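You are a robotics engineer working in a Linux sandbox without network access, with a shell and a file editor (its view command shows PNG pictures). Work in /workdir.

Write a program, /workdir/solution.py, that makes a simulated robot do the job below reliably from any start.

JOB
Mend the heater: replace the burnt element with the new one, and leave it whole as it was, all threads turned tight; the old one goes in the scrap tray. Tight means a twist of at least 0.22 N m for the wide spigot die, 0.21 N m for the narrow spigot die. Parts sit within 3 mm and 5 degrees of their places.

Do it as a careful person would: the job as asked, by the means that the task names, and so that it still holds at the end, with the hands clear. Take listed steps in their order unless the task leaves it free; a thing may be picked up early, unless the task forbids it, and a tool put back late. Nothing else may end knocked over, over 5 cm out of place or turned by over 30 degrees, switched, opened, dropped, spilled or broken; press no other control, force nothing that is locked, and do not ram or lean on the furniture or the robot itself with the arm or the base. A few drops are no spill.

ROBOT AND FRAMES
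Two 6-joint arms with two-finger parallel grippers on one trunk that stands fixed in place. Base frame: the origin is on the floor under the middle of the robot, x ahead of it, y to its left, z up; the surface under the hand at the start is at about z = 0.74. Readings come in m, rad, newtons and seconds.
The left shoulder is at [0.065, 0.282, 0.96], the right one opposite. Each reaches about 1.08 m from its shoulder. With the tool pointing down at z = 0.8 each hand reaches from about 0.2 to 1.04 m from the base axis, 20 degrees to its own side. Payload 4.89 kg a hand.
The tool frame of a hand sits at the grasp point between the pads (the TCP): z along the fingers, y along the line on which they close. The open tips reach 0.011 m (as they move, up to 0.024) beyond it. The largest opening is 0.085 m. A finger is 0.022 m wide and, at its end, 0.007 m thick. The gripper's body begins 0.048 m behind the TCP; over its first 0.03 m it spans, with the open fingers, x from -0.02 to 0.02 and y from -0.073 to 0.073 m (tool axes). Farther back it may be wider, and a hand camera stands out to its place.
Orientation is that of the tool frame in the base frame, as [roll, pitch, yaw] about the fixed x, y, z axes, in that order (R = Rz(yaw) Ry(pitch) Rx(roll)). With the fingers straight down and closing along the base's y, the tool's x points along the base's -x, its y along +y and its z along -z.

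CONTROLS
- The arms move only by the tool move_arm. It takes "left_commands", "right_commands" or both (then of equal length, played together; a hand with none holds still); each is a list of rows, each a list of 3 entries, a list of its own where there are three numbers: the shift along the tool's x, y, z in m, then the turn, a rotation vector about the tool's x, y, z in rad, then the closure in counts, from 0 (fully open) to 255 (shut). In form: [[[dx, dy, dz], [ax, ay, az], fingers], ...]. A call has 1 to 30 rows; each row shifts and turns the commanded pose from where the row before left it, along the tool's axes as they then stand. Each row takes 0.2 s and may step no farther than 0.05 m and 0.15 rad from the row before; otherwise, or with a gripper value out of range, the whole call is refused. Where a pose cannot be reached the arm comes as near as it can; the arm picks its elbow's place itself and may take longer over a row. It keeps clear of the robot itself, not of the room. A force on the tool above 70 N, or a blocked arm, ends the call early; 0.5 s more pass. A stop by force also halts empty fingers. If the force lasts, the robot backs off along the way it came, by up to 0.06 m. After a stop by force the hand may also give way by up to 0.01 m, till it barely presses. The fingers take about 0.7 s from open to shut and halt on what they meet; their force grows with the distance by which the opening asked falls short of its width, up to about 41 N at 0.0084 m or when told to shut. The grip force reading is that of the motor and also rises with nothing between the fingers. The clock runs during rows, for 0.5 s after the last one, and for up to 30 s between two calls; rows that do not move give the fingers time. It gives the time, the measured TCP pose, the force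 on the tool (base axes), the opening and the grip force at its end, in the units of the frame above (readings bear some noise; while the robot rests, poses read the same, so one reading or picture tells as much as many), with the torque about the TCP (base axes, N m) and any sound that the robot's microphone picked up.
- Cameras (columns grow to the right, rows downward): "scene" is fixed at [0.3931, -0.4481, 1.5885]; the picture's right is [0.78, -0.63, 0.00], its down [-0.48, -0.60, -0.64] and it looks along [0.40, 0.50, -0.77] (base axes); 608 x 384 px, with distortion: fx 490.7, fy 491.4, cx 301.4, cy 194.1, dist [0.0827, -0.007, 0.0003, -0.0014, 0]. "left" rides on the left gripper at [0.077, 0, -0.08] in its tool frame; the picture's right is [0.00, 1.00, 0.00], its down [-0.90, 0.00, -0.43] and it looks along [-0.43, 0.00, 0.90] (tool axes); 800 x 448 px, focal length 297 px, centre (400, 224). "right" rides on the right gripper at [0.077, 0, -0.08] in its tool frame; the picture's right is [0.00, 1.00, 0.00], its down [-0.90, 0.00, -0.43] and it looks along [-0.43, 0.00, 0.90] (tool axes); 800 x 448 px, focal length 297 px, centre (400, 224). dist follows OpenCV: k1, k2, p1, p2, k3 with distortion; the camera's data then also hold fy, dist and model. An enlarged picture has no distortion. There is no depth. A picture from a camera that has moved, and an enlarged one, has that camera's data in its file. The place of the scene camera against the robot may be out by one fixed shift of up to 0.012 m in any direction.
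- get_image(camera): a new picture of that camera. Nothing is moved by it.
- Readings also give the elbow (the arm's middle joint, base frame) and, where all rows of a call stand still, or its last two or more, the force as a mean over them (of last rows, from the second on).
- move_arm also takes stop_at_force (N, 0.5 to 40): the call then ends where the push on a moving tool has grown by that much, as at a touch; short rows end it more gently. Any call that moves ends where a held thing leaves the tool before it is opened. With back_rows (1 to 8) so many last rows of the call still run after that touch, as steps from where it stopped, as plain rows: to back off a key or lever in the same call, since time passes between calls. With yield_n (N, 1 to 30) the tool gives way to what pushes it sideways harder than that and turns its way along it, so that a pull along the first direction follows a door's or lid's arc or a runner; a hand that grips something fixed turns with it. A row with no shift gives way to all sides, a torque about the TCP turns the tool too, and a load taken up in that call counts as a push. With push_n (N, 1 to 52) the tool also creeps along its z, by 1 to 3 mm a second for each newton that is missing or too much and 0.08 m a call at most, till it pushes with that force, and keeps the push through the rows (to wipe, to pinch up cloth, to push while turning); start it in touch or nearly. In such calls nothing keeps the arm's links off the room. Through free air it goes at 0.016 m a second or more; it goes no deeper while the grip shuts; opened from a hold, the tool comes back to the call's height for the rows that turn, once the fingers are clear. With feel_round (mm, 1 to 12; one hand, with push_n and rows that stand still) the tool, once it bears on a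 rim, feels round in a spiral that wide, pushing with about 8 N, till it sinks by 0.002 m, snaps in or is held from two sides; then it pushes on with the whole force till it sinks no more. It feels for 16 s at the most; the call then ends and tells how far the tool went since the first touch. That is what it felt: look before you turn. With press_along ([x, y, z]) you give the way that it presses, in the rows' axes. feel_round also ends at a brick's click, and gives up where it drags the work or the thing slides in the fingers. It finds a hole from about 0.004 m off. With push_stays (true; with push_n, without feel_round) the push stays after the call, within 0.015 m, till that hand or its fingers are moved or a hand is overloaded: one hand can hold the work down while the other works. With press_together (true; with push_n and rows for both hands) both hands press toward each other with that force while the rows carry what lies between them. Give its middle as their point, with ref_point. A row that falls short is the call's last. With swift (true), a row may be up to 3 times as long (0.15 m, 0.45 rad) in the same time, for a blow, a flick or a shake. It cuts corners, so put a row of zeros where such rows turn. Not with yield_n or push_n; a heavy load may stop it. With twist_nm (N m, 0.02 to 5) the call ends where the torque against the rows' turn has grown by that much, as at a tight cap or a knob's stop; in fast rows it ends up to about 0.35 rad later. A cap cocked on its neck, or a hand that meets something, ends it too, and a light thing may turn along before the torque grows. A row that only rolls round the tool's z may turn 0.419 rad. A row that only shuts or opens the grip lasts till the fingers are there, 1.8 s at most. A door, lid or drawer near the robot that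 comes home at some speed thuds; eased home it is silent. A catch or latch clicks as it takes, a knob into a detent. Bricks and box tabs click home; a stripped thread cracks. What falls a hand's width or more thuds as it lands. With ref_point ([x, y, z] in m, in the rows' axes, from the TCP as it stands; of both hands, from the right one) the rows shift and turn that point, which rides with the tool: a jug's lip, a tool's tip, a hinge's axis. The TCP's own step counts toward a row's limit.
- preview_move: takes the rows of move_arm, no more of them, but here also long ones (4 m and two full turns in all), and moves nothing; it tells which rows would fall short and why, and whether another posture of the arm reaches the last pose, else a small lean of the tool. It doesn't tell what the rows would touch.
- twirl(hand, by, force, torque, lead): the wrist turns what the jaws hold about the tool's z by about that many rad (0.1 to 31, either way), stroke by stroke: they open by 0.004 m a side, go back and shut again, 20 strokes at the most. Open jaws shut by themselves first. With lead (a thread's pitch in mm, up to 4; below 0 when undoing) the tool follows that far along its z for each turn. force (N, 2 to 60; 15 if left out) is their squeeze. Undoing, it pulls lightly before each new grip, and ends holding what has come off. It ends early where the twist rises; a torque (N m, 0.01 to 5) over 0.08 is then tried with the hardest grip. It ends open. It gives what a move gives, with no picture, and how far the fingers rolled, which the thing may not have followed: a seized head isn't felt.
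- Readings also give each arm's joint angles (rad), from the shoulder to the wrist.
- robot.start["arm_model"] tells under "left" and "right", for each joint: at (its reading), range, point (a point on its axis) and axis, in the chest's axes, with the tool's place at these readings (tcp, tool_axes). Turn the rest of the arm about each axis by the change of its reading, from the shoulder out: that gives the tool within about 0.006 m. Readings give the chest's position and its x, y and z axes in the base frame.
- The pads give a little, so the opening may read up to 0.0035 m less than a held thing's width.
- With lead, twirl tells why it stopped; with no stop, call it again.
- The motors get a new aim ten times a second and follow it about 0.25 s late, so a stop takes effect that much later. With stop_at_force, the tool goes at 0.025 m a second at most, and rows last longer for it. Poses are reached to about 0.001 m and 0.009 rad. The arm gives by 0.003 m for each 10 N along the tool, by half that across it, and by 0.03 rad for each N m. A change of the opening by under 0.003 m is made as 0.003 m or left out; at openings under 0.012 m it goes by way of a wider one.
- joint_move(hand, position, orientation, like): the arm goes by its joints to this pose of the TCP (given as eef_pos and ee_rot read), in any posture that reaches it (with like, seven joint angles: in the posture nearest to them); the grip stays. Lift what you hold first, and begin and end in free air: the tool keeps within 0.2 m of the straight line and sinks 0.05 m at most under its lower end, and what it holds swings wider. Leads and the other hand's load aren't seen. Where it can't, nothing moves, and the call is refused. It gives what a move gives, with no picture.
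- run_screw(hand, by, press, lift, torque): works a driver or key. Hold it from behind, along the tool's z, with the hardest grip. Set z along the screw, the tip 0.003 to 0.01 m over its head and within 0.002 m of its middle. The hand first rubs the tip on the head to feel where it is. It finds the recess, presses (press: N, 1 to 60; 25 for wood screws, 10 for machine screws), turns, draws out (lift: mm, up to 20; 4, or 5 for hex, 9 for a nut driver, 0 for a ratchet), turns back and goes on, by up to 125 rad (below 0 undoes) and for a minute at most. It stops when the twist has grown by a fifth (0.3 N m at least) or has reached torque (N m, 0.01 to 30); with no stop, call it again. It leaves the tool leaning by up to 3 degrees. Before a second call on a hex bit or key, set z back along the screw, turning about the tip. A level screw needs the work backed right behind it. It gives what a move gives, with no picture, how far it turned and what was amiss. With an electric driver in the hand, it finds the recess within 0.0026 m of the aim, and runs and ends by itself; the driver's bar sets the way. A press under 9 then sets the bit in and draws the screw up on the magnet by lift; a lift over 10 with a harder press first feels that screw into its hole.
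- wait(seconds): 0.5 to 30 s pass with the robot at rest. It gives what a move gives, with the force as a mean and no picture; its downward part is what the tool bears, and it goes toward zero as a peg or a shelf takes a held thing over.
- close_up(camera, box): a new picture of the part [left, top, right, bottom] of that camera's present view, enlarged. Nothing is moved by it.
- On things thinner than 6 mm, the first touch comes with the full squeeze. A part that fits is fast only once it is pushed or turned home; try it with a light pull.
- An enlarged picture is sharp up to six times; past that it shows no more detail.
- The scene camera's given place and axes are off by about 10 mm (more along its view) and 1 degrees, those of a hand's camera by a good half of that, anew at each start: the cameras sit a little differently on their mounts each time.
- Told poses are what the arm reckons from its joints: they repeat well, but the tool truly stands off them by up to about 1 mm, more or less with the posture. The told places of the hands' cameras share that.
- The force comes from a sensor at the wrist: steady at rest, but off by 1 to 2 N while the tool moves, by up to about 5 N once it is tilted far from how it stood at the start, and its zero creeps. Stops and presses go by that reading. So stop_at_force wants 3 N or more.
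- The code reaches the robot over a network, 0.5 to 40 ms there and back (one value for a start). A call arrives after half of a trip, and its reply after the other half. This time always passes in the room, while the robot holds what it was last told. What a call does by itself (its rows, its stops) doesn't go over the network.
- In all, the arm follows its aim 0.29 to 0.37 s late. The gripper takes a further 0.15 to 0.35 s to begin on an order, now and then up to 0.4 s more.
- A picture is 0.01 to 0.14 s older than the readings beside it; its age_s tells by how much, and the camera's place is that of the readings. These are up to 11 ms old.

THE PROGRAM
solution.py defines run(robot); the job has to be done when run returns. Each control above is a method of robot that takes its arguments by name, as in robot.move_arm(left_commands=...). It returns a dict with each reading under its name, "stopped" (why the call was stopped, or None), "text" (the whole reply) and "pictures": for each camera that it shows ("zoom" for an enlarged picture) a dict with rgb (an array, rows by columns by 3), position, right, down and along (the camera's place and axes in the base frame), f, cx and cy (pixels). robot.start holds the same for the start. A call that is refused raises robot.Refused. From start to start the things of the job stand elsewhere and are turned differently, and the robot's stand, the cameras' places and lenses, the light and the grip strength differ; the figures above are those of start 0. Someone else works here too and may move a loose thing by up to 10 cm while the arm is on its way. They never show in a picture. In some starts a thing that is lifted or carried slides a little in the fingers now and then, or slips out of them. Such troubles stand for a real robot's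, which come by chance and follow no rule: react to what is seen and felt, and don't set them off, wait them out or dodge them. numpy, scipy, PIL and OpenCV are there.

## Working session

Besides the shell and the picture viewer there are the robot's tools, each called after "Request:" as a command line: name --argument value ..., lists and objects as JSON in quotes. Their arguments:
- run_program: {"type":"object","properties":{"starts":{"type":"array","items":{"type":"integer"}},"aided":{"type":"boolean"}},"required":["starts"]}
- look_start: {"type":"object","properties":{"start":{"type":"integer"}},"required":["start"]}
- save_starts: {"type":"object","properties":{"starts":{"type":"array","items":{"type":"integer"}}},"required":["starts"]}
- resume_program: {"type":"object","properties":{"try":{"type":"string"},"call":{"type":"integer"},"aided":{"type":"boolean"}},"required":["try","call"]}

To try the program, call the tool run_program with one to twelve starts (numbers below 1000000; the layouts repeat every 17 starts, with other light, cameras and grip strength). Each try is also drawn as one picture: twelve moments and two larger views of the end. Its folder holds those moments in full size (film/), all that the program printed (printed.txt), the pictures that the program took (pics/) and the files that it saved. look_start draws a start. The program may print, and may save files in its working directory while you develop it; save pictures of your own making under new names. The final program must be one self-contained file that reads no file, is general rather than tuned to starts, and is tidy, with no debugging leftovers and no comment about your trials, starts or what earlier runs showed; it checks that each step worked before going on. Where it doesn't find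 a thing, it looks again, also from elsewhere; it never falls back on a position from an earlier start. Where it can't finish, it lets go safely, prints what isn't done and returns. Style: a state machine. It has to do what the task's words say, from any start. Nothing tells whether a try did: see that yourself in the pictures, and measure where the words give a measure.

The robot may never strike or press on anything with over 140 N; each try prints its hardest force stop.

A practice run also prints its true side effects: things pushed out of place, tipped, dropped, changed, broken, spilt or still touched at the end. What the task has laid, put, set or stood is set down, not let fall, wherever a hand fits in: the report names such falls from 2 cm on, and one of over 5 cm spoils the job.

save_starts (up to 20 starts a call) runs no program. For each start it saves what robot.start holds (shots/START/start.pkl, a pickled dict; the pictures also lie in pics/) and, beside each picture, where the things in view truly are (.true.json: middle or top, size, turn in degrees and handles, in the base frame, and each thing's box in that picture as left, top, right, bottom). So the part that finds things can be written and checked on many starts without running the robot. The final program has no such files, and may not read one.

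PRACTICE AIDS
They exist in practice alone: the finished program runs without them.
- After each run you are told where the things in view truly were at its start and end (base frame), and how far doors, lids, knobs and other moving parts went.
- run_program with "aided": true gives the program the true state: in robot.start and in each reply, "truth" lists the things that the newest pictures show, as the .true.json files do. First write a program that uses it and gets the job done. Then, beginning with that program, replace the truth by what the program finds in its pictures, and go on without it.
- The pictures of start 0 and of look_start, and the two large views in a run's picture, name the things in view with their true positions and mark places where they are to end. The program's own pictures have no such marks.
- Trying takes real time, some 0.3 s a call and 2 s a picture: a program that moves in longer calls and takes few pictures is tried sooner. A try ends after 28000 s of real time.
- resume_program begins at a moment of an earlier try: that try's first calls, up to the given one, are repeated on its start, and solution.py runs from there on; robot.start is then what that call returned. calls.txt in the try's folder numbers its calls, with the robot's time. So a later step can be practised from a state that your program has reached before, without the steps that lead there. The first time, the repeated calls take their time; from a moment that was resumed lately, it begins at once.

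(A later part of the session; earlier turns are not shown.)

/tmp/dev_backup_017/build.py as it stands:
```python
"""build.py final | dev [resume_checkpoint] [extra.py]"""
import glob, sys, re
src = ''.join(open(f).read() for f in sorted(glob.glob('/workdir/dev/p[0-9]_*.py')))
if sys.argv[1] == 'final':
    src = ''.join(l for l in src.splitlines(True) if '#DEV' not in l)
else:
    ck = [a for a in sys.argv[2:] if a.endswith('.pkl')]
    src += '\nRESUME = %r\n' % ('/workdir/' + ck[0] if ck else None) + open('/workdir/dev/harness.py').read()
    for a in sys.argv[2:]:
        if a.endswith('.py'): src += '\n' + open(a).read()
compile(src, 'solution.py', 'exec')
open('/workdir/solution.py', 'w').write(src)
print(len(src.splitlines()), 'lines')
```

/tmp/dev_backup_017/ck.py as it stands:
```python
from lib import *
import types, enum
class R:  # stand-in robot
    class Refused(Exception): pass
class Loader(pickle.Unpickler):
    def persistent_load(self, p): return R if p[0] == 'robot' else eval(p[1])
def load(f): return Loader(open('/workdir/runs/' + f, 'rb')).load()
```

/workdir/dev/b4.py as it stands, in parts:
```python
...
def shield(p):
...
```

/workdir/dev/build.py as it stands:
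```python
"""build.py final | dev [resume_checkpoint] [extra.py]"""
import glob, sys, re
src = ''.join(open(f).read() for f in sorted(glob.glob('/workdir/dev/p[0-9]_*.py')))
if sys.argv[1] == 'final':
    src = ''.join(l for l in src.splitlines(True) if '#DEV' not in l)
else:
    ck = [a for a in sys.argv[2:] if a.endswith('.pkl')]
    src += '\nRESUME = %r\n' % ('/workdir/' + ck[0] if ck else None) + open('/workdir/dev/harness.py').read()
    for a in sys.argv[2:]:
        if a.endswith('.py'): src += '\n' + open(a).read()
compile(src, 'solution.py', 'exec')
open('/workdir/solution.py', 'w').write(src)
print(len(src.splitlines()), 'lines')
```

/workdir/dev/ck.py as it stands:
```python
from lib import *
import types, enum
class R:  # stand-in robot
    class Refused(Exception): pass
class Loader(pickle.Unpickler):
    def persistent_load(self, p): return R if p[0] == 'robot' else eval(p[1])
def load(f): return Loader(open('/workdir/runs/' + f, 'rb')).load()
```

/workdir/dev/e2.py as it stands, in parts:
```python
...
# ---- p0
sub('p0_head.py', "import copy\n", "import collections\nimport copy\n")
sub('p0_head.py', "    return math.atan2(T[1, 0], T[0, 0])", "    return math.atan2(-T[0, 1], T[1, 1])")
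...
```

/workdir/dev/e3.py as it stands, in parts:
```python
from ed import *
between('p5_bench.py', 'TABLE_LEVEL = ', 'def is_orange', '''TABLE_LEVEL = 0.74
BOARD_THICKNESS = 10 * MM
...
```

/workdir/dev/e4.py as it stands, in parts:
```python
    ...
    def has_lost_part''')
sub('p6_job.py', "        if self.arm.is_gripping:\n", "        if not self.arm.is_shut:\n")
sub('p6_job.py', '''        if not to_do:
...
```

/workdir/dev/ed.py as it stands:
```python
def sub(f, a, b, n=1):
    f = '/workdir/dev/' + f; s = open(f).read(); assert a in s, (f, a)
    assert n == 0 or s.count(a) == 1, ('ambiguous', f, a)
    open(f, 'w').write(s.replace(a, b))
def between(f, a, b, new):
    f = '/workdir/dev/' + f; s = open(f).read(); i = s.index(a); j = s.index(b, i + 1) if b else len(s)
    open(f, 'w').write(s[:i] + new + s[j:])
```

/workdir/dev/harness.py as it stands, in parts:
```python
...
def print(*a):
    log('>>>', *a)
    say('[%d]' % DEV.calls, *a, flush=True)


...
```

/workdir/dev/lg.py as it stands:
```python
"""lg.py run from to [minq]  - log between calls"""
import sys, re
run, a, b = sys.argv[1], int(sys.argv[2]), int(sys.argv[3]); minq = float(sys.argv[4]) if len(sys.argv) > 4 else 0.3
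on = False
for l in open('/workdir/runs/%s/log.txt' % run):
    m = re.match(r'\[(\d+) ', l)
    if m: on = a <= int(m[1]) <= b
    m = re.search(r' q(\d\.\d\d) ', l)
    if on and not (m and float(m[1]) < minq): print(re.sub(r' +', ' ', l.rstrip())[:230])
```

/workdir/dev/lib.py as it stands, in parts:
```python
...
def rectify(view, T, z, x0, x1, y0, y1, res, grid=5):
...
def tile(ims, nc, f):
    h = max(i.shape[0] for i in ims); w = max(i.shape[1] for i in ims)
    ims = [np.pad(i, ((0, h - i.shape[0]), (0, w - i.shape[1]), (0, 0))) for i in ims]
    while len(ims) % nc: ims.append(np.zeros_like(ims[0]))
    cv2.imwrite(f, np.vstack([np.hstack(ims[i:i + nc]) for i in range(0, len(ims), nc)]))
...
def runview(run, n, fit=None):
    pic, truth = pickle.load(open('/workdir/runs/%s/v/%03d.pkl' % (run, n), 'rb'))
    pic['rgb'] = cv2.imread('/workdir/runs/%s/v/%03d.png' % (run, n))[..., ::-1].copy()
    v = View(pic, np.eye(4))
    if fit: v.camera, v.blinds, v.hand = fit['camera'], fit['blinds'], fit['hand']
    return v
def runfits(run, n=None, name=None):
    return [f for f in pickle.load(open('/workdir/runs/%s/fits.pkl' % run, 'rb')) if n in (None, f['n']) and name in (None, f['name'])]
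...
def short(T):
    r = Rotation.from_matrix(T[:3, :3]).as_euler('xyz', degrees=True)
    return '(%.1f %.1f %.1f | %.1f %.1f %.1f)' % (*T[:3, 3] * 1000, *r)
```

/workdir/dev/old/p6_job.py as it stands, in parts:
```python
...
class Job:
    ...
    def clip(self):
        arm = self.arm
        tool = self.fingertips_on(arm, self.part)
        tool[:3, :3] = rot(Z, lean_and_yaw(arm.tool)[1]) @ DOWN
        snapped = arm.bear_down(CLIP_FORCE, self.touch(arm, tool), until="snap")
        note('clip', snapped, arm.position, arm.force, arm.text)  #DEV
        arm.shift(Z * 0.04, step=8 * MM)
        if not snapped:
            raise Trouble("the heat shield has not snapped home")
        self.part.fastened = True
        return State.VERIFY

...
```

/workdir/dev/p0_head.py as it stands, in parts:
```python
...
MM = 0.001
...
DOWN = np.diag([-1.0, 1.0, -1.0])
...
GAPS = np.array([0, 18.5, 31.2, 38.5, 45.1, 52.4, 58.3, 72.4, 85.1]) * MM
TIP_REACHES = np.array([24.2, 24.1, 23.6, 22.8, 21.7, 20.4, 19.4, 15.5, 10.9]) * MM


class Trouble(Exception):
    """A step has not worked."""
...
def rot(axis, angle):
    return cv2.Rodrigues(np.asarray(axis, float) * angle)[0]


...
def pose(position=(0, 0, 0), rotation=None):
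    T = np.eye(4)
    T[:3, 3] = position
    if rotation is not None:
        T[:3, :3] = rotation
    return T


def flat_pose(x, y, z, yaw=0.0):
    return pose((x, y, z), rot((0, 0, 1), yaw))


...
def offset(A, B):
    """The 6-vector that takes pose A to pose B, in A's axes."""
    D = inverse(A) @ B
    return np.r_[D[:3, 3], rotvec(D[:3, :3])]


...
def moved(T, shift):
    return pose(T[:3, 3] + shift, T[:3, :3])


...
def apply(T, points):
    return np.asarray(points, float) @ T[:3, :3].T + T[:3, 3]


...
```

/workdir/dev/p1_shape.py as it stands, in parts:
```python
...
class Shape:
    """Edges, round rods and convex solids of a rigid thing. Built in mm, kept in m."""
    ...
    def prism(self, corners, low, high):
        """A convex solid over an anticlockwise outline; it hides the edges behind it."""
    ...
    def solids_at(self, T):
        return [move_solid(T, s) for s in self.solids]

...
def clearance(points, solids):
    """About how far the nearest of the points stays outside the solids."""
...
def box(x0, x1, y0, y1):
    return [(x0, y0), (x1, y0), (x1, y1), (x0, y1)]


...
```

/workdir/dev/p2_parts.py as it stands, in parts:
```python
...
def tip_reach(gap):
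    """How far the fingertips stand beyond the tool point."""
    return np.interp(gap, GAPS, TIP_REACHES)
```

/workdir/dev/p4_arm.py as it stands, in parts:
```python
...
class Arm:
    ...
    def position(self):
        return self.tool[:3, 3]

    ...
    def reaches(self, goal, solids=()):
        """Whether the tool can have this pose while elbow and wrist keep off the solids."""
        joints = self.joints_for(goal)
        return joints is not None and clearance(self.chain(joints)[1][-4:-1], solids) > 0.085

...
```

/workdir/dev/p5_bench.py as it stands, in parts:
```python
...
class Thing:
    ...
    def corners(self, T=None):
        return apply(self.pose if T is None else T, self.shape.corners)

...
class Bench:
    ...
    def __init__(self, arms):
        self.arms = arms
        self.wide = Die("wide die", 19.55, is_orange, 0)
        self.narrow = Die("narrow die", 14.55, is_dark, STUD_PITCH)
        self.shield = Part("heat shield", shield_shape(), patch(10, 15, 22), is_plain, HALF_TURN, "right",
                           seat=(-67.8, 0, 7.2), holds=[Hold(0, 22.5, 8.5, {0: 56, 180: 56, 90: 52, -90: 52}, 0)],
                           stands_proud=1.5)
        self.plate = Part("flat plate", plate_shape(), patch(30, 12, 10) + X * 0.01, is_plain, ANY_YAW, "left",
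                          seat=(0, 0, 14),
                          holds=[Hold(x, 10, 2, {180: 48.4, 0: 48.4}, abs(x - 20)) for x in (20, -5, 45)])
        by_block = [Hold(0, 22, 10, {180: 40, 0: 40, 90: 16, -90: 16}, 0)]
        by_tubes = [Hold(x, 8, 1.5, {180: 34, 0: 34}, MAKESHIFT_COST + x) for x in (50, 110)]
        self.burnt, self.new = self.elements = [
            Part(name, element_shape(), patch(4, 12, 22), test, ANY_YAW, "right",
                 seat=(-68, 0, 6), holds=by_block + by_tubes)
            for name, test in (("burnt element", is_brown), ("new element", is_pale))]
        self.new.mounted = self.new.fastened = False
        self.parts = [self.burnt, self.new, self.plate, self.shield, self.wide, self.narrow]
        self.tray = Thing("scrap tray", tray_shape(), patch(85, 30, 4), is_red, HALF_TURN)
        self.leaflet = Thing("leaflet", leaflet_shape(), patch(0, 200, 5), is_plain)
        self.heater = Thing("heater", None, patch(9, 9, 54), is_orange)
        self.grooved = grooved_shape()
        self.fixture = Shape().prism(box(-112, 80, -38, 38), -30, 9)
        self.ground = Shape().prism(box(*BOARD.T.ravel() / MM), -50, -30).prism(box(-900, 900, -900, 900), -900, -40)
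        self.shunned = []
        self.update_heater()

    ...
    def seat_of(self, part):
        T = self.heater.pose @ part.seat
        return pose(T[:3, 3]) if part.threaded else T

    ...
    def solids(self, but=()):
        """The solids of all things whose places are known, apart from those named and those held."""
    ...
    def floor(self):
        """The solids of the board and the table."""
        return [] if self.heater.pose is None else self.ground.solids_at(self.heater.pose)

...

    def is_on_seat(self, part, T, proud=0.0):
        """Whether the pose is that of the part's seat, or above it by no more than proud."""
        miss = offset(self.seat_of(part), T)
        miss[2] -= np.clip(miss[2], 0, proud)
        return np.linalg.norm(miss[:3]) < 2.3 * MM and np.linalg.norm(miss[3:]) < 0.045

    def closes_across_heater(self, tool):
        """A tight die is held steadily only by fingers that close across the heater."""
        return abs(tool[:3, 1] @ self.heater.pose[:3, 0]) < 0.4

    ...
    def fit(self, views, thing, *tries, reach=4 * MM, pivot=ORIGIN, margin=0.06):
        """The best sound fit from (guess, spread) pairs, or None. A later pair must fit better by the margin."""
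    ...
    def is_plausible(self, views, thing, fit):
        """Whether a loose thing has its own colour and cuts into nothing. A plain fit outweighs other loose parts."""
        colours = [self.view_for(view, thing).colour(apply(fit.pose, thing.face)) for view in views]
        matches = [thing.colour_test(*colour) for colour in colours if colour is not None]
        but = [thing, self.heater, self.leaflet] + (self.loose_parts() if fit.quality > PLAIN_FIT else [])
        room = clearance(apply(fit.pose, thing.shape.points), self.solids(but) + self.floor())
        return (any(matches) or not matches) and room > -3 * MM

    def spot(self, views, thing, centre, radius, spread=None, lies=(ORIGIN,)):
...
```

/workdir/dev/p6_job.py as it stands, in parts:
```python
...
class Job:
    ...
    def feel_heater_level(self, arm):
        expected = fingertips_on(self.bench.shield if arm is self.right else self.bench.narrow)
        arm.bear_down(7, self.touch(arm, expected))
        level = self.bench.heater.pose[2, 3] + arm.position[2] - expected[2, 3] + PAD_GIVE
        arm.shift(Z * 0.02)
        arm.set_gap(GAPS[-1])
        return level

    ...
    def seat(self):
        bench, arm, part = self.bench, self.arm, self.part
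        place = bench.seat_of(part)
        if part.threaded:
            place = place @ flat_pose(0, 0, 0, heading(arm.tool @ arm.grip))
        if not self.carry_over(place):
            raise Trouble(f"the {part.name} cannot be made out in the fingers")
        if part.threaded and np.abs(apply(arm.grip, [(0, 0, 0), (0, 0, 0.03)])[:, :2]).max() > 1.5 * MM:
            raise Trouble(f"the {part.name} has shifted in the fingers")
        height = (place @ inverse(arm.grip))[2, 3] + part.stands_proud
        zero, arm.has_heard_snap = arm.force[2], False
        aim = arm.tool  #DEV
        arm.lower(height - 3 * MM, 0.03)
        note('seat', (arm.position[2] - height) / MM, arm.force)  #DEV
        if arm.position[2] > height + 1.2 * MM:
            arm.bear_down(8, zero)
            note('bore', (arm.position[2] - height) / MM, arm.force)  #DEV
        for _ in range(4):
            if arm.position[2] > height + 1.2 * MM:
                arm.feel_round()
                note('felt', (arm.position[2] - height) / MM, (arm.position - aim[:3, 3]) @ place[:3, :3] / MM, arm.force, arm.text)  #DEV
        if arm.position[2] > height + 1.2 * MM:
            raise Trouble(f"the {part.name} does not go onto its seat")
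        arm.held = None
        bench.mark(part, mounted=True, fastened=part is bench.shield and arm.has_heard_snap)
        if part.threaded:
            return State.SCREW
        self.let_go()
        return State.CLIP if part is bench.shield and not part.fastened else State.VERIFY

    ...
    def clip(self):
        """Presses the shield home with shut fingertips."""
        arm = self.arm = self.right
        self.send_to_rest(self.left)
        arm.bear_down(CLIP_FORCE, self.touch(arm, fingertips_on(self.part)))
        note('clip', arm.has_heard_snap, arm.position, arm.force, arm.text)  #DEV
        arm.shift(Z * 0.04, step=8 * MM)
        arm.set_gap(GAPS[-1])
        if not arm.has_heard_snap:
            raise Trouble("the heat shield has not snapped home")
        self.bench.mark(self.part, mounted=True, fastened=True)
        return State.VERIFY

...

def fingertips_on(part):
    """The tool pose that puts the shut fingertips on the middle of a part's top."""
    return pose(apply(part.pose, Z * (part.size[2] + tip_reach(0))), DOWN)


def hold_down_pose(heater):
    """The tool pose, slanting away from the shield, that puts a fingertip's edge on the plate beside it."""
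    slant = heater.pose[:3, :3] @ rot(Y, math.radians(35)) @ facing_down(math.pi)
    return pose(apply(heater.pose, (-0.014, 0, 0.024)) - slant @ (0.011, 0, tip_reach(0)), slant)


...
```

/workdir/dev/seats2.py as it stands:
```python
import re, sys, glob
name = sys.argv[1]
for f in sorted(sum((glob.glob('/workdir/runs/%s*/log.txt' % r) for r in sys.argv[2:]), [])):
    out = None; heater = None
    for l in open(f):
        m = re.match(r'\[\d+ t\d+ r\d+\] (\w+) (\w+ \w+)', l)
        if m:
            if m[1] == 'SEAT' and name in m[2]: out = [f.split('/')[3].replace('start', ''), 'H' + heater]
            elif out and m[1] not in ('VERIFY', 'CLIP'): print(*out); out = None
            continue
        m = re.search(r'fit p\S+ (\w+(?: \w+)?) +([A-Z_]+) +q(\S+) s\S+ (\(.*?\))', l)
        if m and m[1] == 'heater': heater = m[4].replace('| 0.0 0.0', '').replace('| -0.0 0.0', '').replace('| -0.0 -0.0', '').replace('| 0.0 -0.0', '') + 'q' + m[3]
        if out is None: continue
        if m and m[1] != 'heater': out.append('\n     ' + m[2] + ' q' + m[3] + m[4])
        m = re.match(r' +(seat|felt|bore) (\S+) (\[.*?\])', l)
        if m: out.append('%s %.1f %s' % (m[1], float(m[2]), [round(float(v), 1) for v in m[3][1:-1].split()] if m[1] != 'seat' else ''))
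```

View /workdir/runs/033_start120/v/063.png

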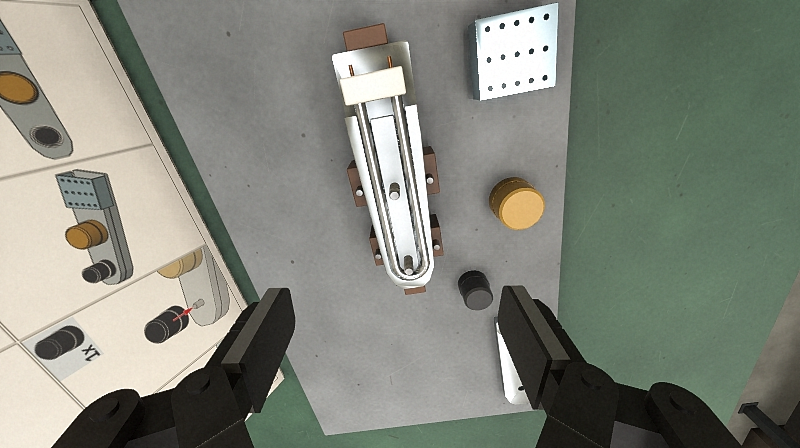

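View /workdir/runs/033_start120/v/064.png

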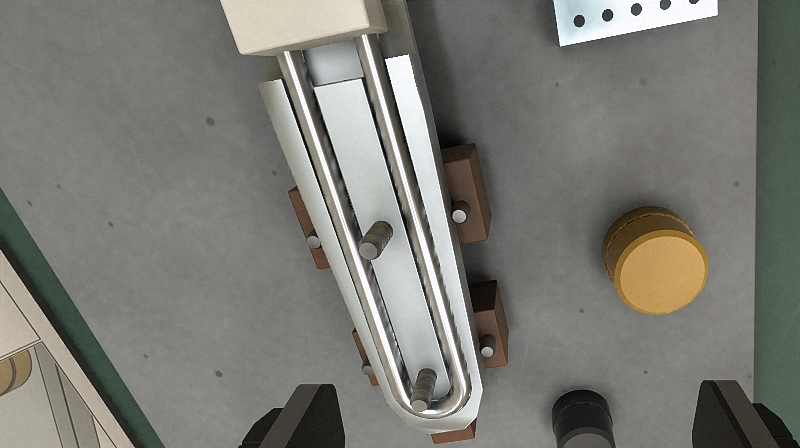

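```bash
cd /workdir/dev && python3 - <<'E'
from lib import *
ims=[]
for n in (59,63,64):
    f=runfits('033_start120',n)[0]; v=runview('033_start120',n,f)
    ims.append(rectify(v, flat_pose(.6832,.0398,.779,math.radians(89.6)), 0, -130,120,-50,50,0.25,10))
tile(ims,1,'/workdir/dev/tmp.png')
E
```

```text
(no output)
```

View /workdir/dev/tmp.png

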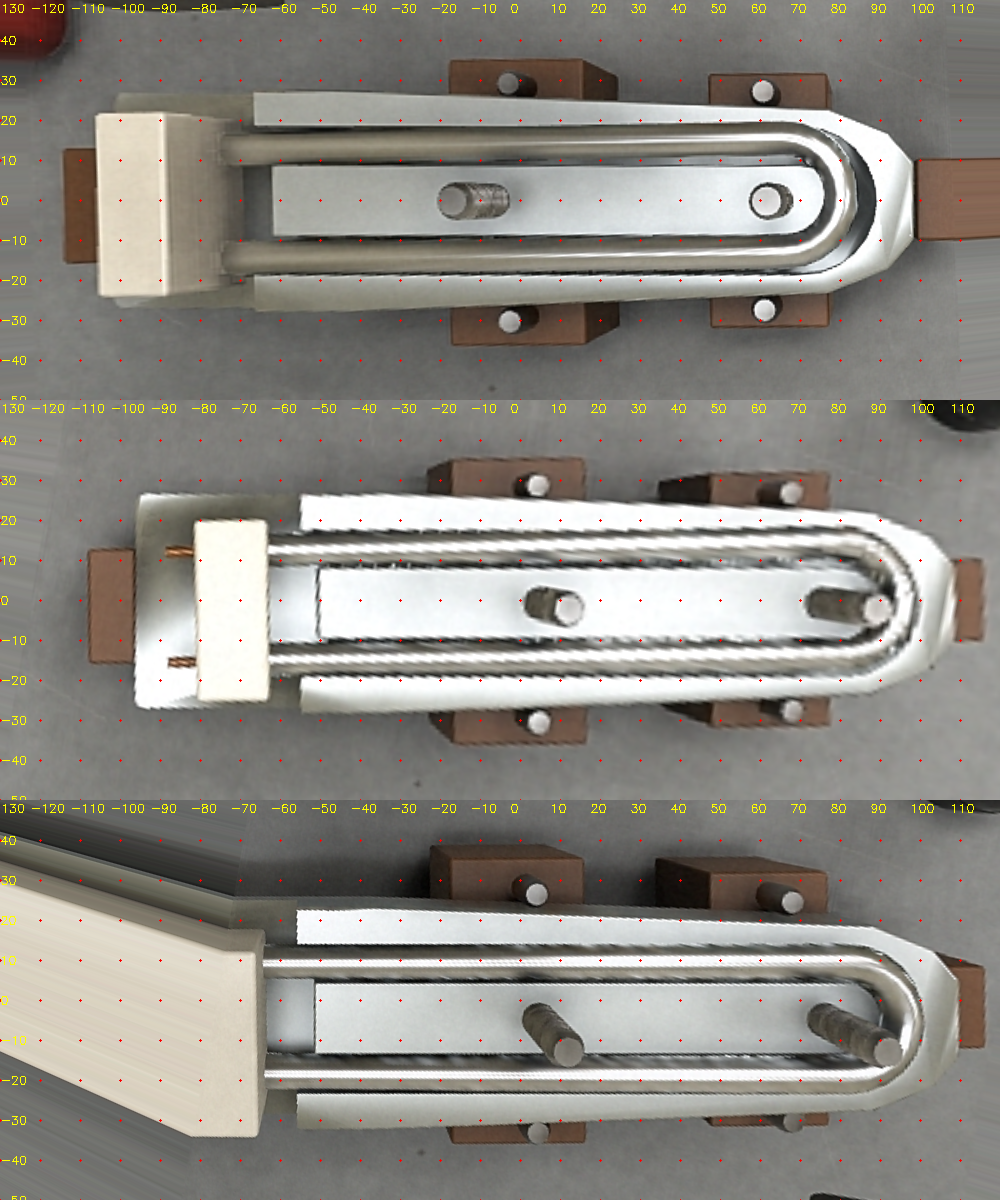

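```bash
cd /workdir/dev && python3 - <<'E'
from ed import *
sub('p5_bench.py', '''        self.fixture = Shape().prism(box(-112, 80, -38, 38), -30, 9)
''', '''        self.fixture = Shape().prism(box(-112, 80, -38, 38), -30, 9).prism(box(80, 110, -12, 12), -30, 9)
        self.saddles = Shape().prism(box(-17, 16, -35, 35), -30, 0).prism(box(48, 78, -32, 32), -30, 0)
''')
sub('p5_bench.py', '''        room = clearance(apply(fit.pose, thing.shape.points), self.solids(but) + self.floor())
        return (any(matches) or not matches) and room > -3 * MM
''', '''        solids = self.solids(but) + self.floor() + self.saddles.solids_at(self.heater.pose)
        return (any(matches) or not matches) and clearance(apply(fit.pose, thing.shape.points), solids) > -3 * MM
''')
between('p5_bench.py', '    def is_on_seat', '    def closes_across', '''    def is_on_seat(self, part, T, proud=0.0):
        """Whether the pose is that of the part's seat, or above it by no more than proud, with no end riding up."""
        seat = self.seat_of(part)
        miss, rises = offset(seat, T), (part.corners(T) - part.corners(seat))[:, 2]
        miss[2] -= np.clip(miss[2], 0, proud)
        return (np.linalg.norm(miss[:3]) < 2.3 * MM and np.linalg.norm(miss[3:]) < 0.045
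                and rises.max() < proud + 2.8 * MM)

''')
between('p6_job.py', 'def fingertips_on', 'def hold_down_pose', '''def fingertips_on(arm, part):
    """The tool pose that puts the shut fingertips on the middle of a part's top, on their edge if it must lean."""
    for lean in np.radians((0, 5, 10, 15)):
        R, touching = rot(Y, -lean) @ DOWN, (FINGER_HALF_WIDTH * (lean > 0), 0, tip_reach(0))
        tool = pose(apply(part.pose, Z * part.size[2]) - R @ touching, R)
        if arm.reaches(moved(tool, Z * 0.05)):
            break
    return tool


''')
sub('p6_job.py', "slant @ (0.011, 0, tip_reach(0))", "slant @ (FINGER_HALF_WIDTH, 0, tip_reach(0))")
sub('p6_job.py', "fingertips_on(self.bench.shield if", "fingertips_on(arm, self.bench.shield if")
sub('p6_job.py', "fingertips_on(self.part)", "fingertips_on(arm, self.part)")
sub('p0_head.py', '''10.9]) * MM
''', '''10.9]) * MM
FINGER_HALF_WIDTH = 11 * MM
''')
sub('p6_job.py', '''        if arm.position[2] > height + 1.2 * MM:
            raise Trouble(f"the {part.name} does not go onto its seat")
''', '''        if arm.position[2] > height + 1.2 * MM:
            if part is bench.plate:
                bench.new.finished = False  # It may ride up under the plate, so it is put in anew.
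            raise Trouble(f"the {part.name} does not go onto its seat")
''')
E
python3 - <<'E'
import pickle, numpy as np
for n in range(17):
    s=pickle.load(open('/workdir/shots/%d/start.pkl'%n,'rb')); print(n, s['chest position'], s['arm_model']['right']['point'][0])
E
python3 seats2.py shield 033 | cut -c1-220; python3 lg.py 033_start114 0 230 0.5 | grep -v "fit p" | head -70
```

```text
0 [-0.0001, 0.0, 0.9599] [0.06, -0.42, 0.0]
1 [-0.0002, -0.0001, 0.96] [0.06, -0.42, 0.0]
2 [-0.0001, -0.0, 0.9599] [0.06, -0.42, 0.0]
3 [-0.0002, -0.0001, 0.9599] [0.06, -0.42, 0.0]
4 [-0.0, -0.0001, 0.9599] [0.06, -0.42, 0.0]
5 [-0.0001, -0.0, 0.9601] [0.06, -0.42, 0.0]
6 [-0.0001, -0.0, 0.9599] [0.06, -0.42, 0.0]
7 [-0.0, -0.0001, 0.96] [0.06, -0.42, 0.0]
8 [0.0001, 0.0001, 0.96] [0.06, -0.42, 0.0]
9 [0.0001, 0.0001, 0.9599] [0.06, -0.42, 0.0]
10 [0.0001, -0.0002, 0.96] [0.06, -0.42, 0.0]
11 [0.0001, -0.0, 0.9599] [0.06, -0.42, 0.0]
12 [0.0001, -0.0, 0.96] [0.06, -0.42, 0.0]
13 [-0.0, -0.0001, 0.96] [0.06, -0.42, 0.0]
14 [-0.0, -0.0002, 0.96] [0.06, -0.42, 0.0]
15 [0.0, 0.0002, 0.9601] [0.06, -0.42, 0.0]
16 [-0.0001, -0.0, 0.9599] [0.06, -0.42, 0.0]
033_112 H(783.8 39.7 779.5  91.0)q0.78 
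     IN_GRIP q0.78(784.7 -27.8 819.4 | 0.1 0.3 90.8) 
     SLID q0.78(784.6 -27.5 819.1 | 0.3 0.1 90.8) seat 15.6  bore 15.4 [-1.7, 0.3, 6.2] felt 4.4 [-0.3, -3.3, -27.3] felt 0.2 [-2.0, 0.4, -31.5] 
     ON_SEAT q0.84(784.9 -28.9 786.4 | 0.1 -0.2 90.7)
033_113 H(734.5 -9.0 780.6  90.3)q0.74 
     IN_GRIP q0.71(735.0 -77.0 820.8 | -0.4 -0.1 90.1) 
     SLID q0.71(735.0 -77.2 821.0 | -0.3 0.0 90.2) seat -0.3  
     ON_SEAT q0.72(734.8 -77.0 787.5 | 0.0 -0.1 90.2)
033_114 H(884.6 40.9 780.5  91.0)q0.79 
     IN_GRIP q0.75(885.7 -27.3 821.5 | -0.1 -0.2 91.0) 
     SLID q0.73(885.6 -26.8 822.0 | 0.1 -0.8 91.0) seat -0.8 
033_114 H(884.9 41.6 780.5  91.0)q0.78 
     IN_GRIP q0.74(885.7 -26.5 820.9 | -0.0 0.1 91.0) 
     SLID q0.75(885.7 -26.5 820.9 | -0.1 0.0 91.1) seat 15.1  bore 14.9 [-0.4, 0.5, 5.8] felt 3.6 [0.6, 4.2, -27.6] felt 0.1 [-0.9, 1.7, -31.1]
033_114 H(885.3 41.5 780.5  90.4)q0.69 
     IN_GRIP q0.83(884.8 -26.2 820.7 | -0.2 0.1 90.6) seat 15.1  bore 14.7 [-0.5, 0.5, 5.9] felt 0.5 [-1.0, -1.5, -30.5]
033_114 H(884.1 40.7 780.5  91.2)q0.81 
     IN_GRIP q0.79(885.8 -27.0 820.8 | 0.1 0.1 91.1) 
     SLID q0.80(885.8 -27.1 820.8 | 0.0 0.2 91.1) seat -0.3 
033_114 H(884.3 41.1 780.5  91.3)q0.84 
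     IN_GRIP q0.87(885.3 -26.3 820.9 | -0.0 0.0 91.1) seat -0.7 
033_115 H(684.8 -60.2 780.6  90.5)q0.73 
     IN_GRIP q0.81(685.7 -128.8 820.5 | -0.0 -0.3 90.3) seat 5.0  bore 4.9 [0.5, -1.7, 7.1] felt -0.2 [-0.3, 1.3, -31.6] 
     ON_SEAT q0.81(684.2 -127.9 787.8 | -0.1 -0.2 90.4)
033_116 H(734.2 39.7 781.0  90.5)q0.82 
     IN_GRIP q0.80(735.1 -28.0 820.8 | 0.2 0.2 90.3) 
     SLID q0.81(735.1 -28.2 820.9 | 0.3 0.3 90.4) seat 5.1  bore 5.2 [1.3, 0.3, 7.6] felt 0.2 [0.3, 1.4, -30.8] 
     ON_SEAT q0.74(733.6 -28.4 788.5 | -0.0 -0.0 91.0)
033_117 H(635.6 -10.6 780.2  90.6)q0.76 
     IN_GRIP q0.85(636.2 -77.7 821.0 | 0.0 0.2 90.5) seat 4.7  bore 4.6 [-1.1, -0.5, 7.7] felt -0.4 [0.0, 2.1, -31.7] 
     ON_SEAT q0.79(634.9 -78.4 787.3 | 0.2 -0.1 89.7)
033_118 H(683.4 -60.3 779.2  90.9)q0.78 
     IN_GRIP q0.74(684.7 -127.5 818.8 | 0.2 0.0 90.8) 
     SLID q0.74(684.6 -127.4 818.8 | 0.3 -0.0 90.9) seat 15.2  bore 15.2 [-1.1, -0.2, 7.2] felt 2.9 [-1.6, 1.2, -28.8] felt 0.3 [-1.0, 2.4, -31.4] 
     ON_SEAT q0.76(682.7 -128.4 786.6 | -0.1 -0.0 90.7)
033_119 H(784.1 40.1 780.2  89.5)q0.77 
     IN_GRIP q0.81(783.7 -27.7 819.9 | -0.2 0.0 89.9) seat -0.4  
     ON_SEAT q0.82(783.2 -27.2 787.5 | 0.1 0.1 89.4)
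033_120 H(682.5 40.3 779.0  90.0)q0.72 
     IN_GRIP q0.82(682.5 -26.9 819.2 | 0.1 0.0 90.0) seat -0.1  
     ON_SEAT q0.81(682.4 -28.1 787.1 | 0.3 -0.1 90.1)
033_121 H(634.3 40.5 780.3  90.5)q0.77 
     IN_GRIP q0.74(635.1 -27.6 819.4 | 0.0 0.0 90.3) 
     SLID q0.74(635.1 -27.6 819.5 | 0.0 0.0 90.3) seat 1.8  bore 1.8 [-1.6, -1.1, 7.0] felt 0.0 [-1.6, 2.6, -30.9] 
     ON_SEAT q0.78(632.7 -27.9 787.6 | -0.0 -0.2 90.6)
033_122 H(683.8 38.6 780.4  91.1)q0.72 
     IN_GRIP q0.74(685.6 -28.6 820.6 | 0.2 0.1 91.1) 
     SLID q0.74(685.6 -28.6 820.6 | 0.2 0.1 91.1) seat -0.5  
     ON_SEAT q0.78(685.4 -28.7 787.4 | -0.2 0.2 91.0)
033_123 H(734.9 39.1 779.7  90.4)q0.76 
     IN_GRIP q0.80(735.5 -28.7 819.9 | 0.1 0.0 90.6) 
     SLID q0.80(735.6 -29.0 820.1 | 0.1 0.2 90.6) seat -0.5  
     ON_SEAT q0.81(735.5 -28.9 787.0 | 0.1 0.1 90.2)
[0 t0 r0] SURVEY None None right
[7 t26 r74] CALIBRATE None None right
 calibrated left q0.81 (884.2 40.2 780.1 | 0.0 0.0 90.1) [-0.2 -4. -9.4 10. 7.7 -8. ]
 view 5 q0.81 [-0.01 0.04 -0.26]
 view 6 q0.83 [-0.04 -0.02 0.18]
 view 7 q0.73 [ 0.12 -0.04 -0.07]
 view 8 q0.79 [-0.14 0.04 0.27]
 view 9 q0.86 [ 0.06 0.02 -0.49]
 calibrated right q0.80 (883.9 40.4 780.5 | 0.0 0.0 90.2) [-2.5 -0.1 2.2 0.7 -0.5 7.6]
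 view 10 q0.74 [ 0.05 -0.09 0.27]
 view 11 q0.85 [-0.01 -0. 0.19]
 view 12 q0.85 [0.08 0. 0.58]
 view 13 q0.85 [-0.04 0.14 -0.27]
 view 14 q0.70 [-0.12 -0.04 -0.46]
[48 t114 r225] FIND_LEAFLET None None right
[50 t118 r236] TAKE_STOCK None None right
[62 t133 r263] CHOOSE None None right
[62 t133 r263] PLAN narrow die MAT right
[62 t133 r268] AIM narrow die MAT left
[66 t143 r279] TAKE narrow die MAT left
[75 t156 r291] UNSCREW narrow die MAT left
 stroke 1.1653 -0.04
 stroke 5.9093 -0.06
 stroke 5.9093 -0.02
 stroke 5.9163 -0.03
 stroke 5.9043 -0.02
 stroke 5.9003 -0.01
 free? 0.6
[108 t219 r404] LIFT narrow die MAT left
 free? 0.7
[111 t221 r410] SET_DOWN narrow die MAT left
[119 t235 r436] VERIFY narrow die MAT left
[123 t238 r442] TAKE_STOCK narrow die MAT left
[123 t238 r442] CHOOSE narrow die MAT left
[123 t238 r442] PLAN wide die MAT left
[123 t238 r444] AIM wide die MAT left
[126 t244 r449] TAKE wide die MAT left
[135 t255 r463] UNSCREW wide die MAT left
 stroke 1.0973 -0.05
 stroke 5.9143 -0.03
 stroke 5.9003 -0.06
 stroke 5.9093 -0.02
 stroke 5.9163 -0.06
 stroke 5.9093 -0.02
 free? 0.8
[172 t325 r622] LIFT wide die MAT left
 free? 1.6
[175 t327 r627] SET_DOWN wide die MAT left
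[183 t342 r650] VERIFY wide die MAT left
[187 t345 r655] TAKE_STOCK wide die MAT left
[187 t345 r655] CHOOSE wide die MAT left
[187 t345 r655] PLAN heat shield MAT left
[187 t345 r657] AIM heat shield MAT right
[191 t356 r667] TAKE heat shield MAT right
[200 t369 r679] UNCLIP heat shield MAT right
 pull [ 0.8854 -0.0283 0.8166] [ 5.9 2.9 -3.7] 0.056
 pull [ 0.8854 -0.0283 0.8166] [ 6.3 3.1 -6.9] 0.056
 pull [ 0.8854 -0.0283 0.8166] [ 6.1 3. -10.5] 0.056
 !! call 216 heard: pop
 pull [ 0.8845 -0.0283 0.8256] [ 0.6 1.2 -1. ] 0.056 heard: pop
[218 t398 r794] LIFT heat shield MAT right
 free? 0.5
[221 t401 r799] SET_DOWN heat shield MAT right
[229 t414 r819] VERIFY heat shield MAT right
```

```bash
cd /workdir && python3 dev/build.py dev; cd dev && python3 - <<'E'
from ck import *
job, *_ = load('033_start114/ck/400_RECOVER.pkl'); b = job.bench; arm = job.right
print(short(fingertips_on(arm, b.shield)), short(b.shield.pose))
E
```

```text
2239 lines
(894.7 -26.8 836.8 | 180.0 5.0 180.0) (885.8 -26.8 789.2 | 0.0 -0.0 91.0)
```

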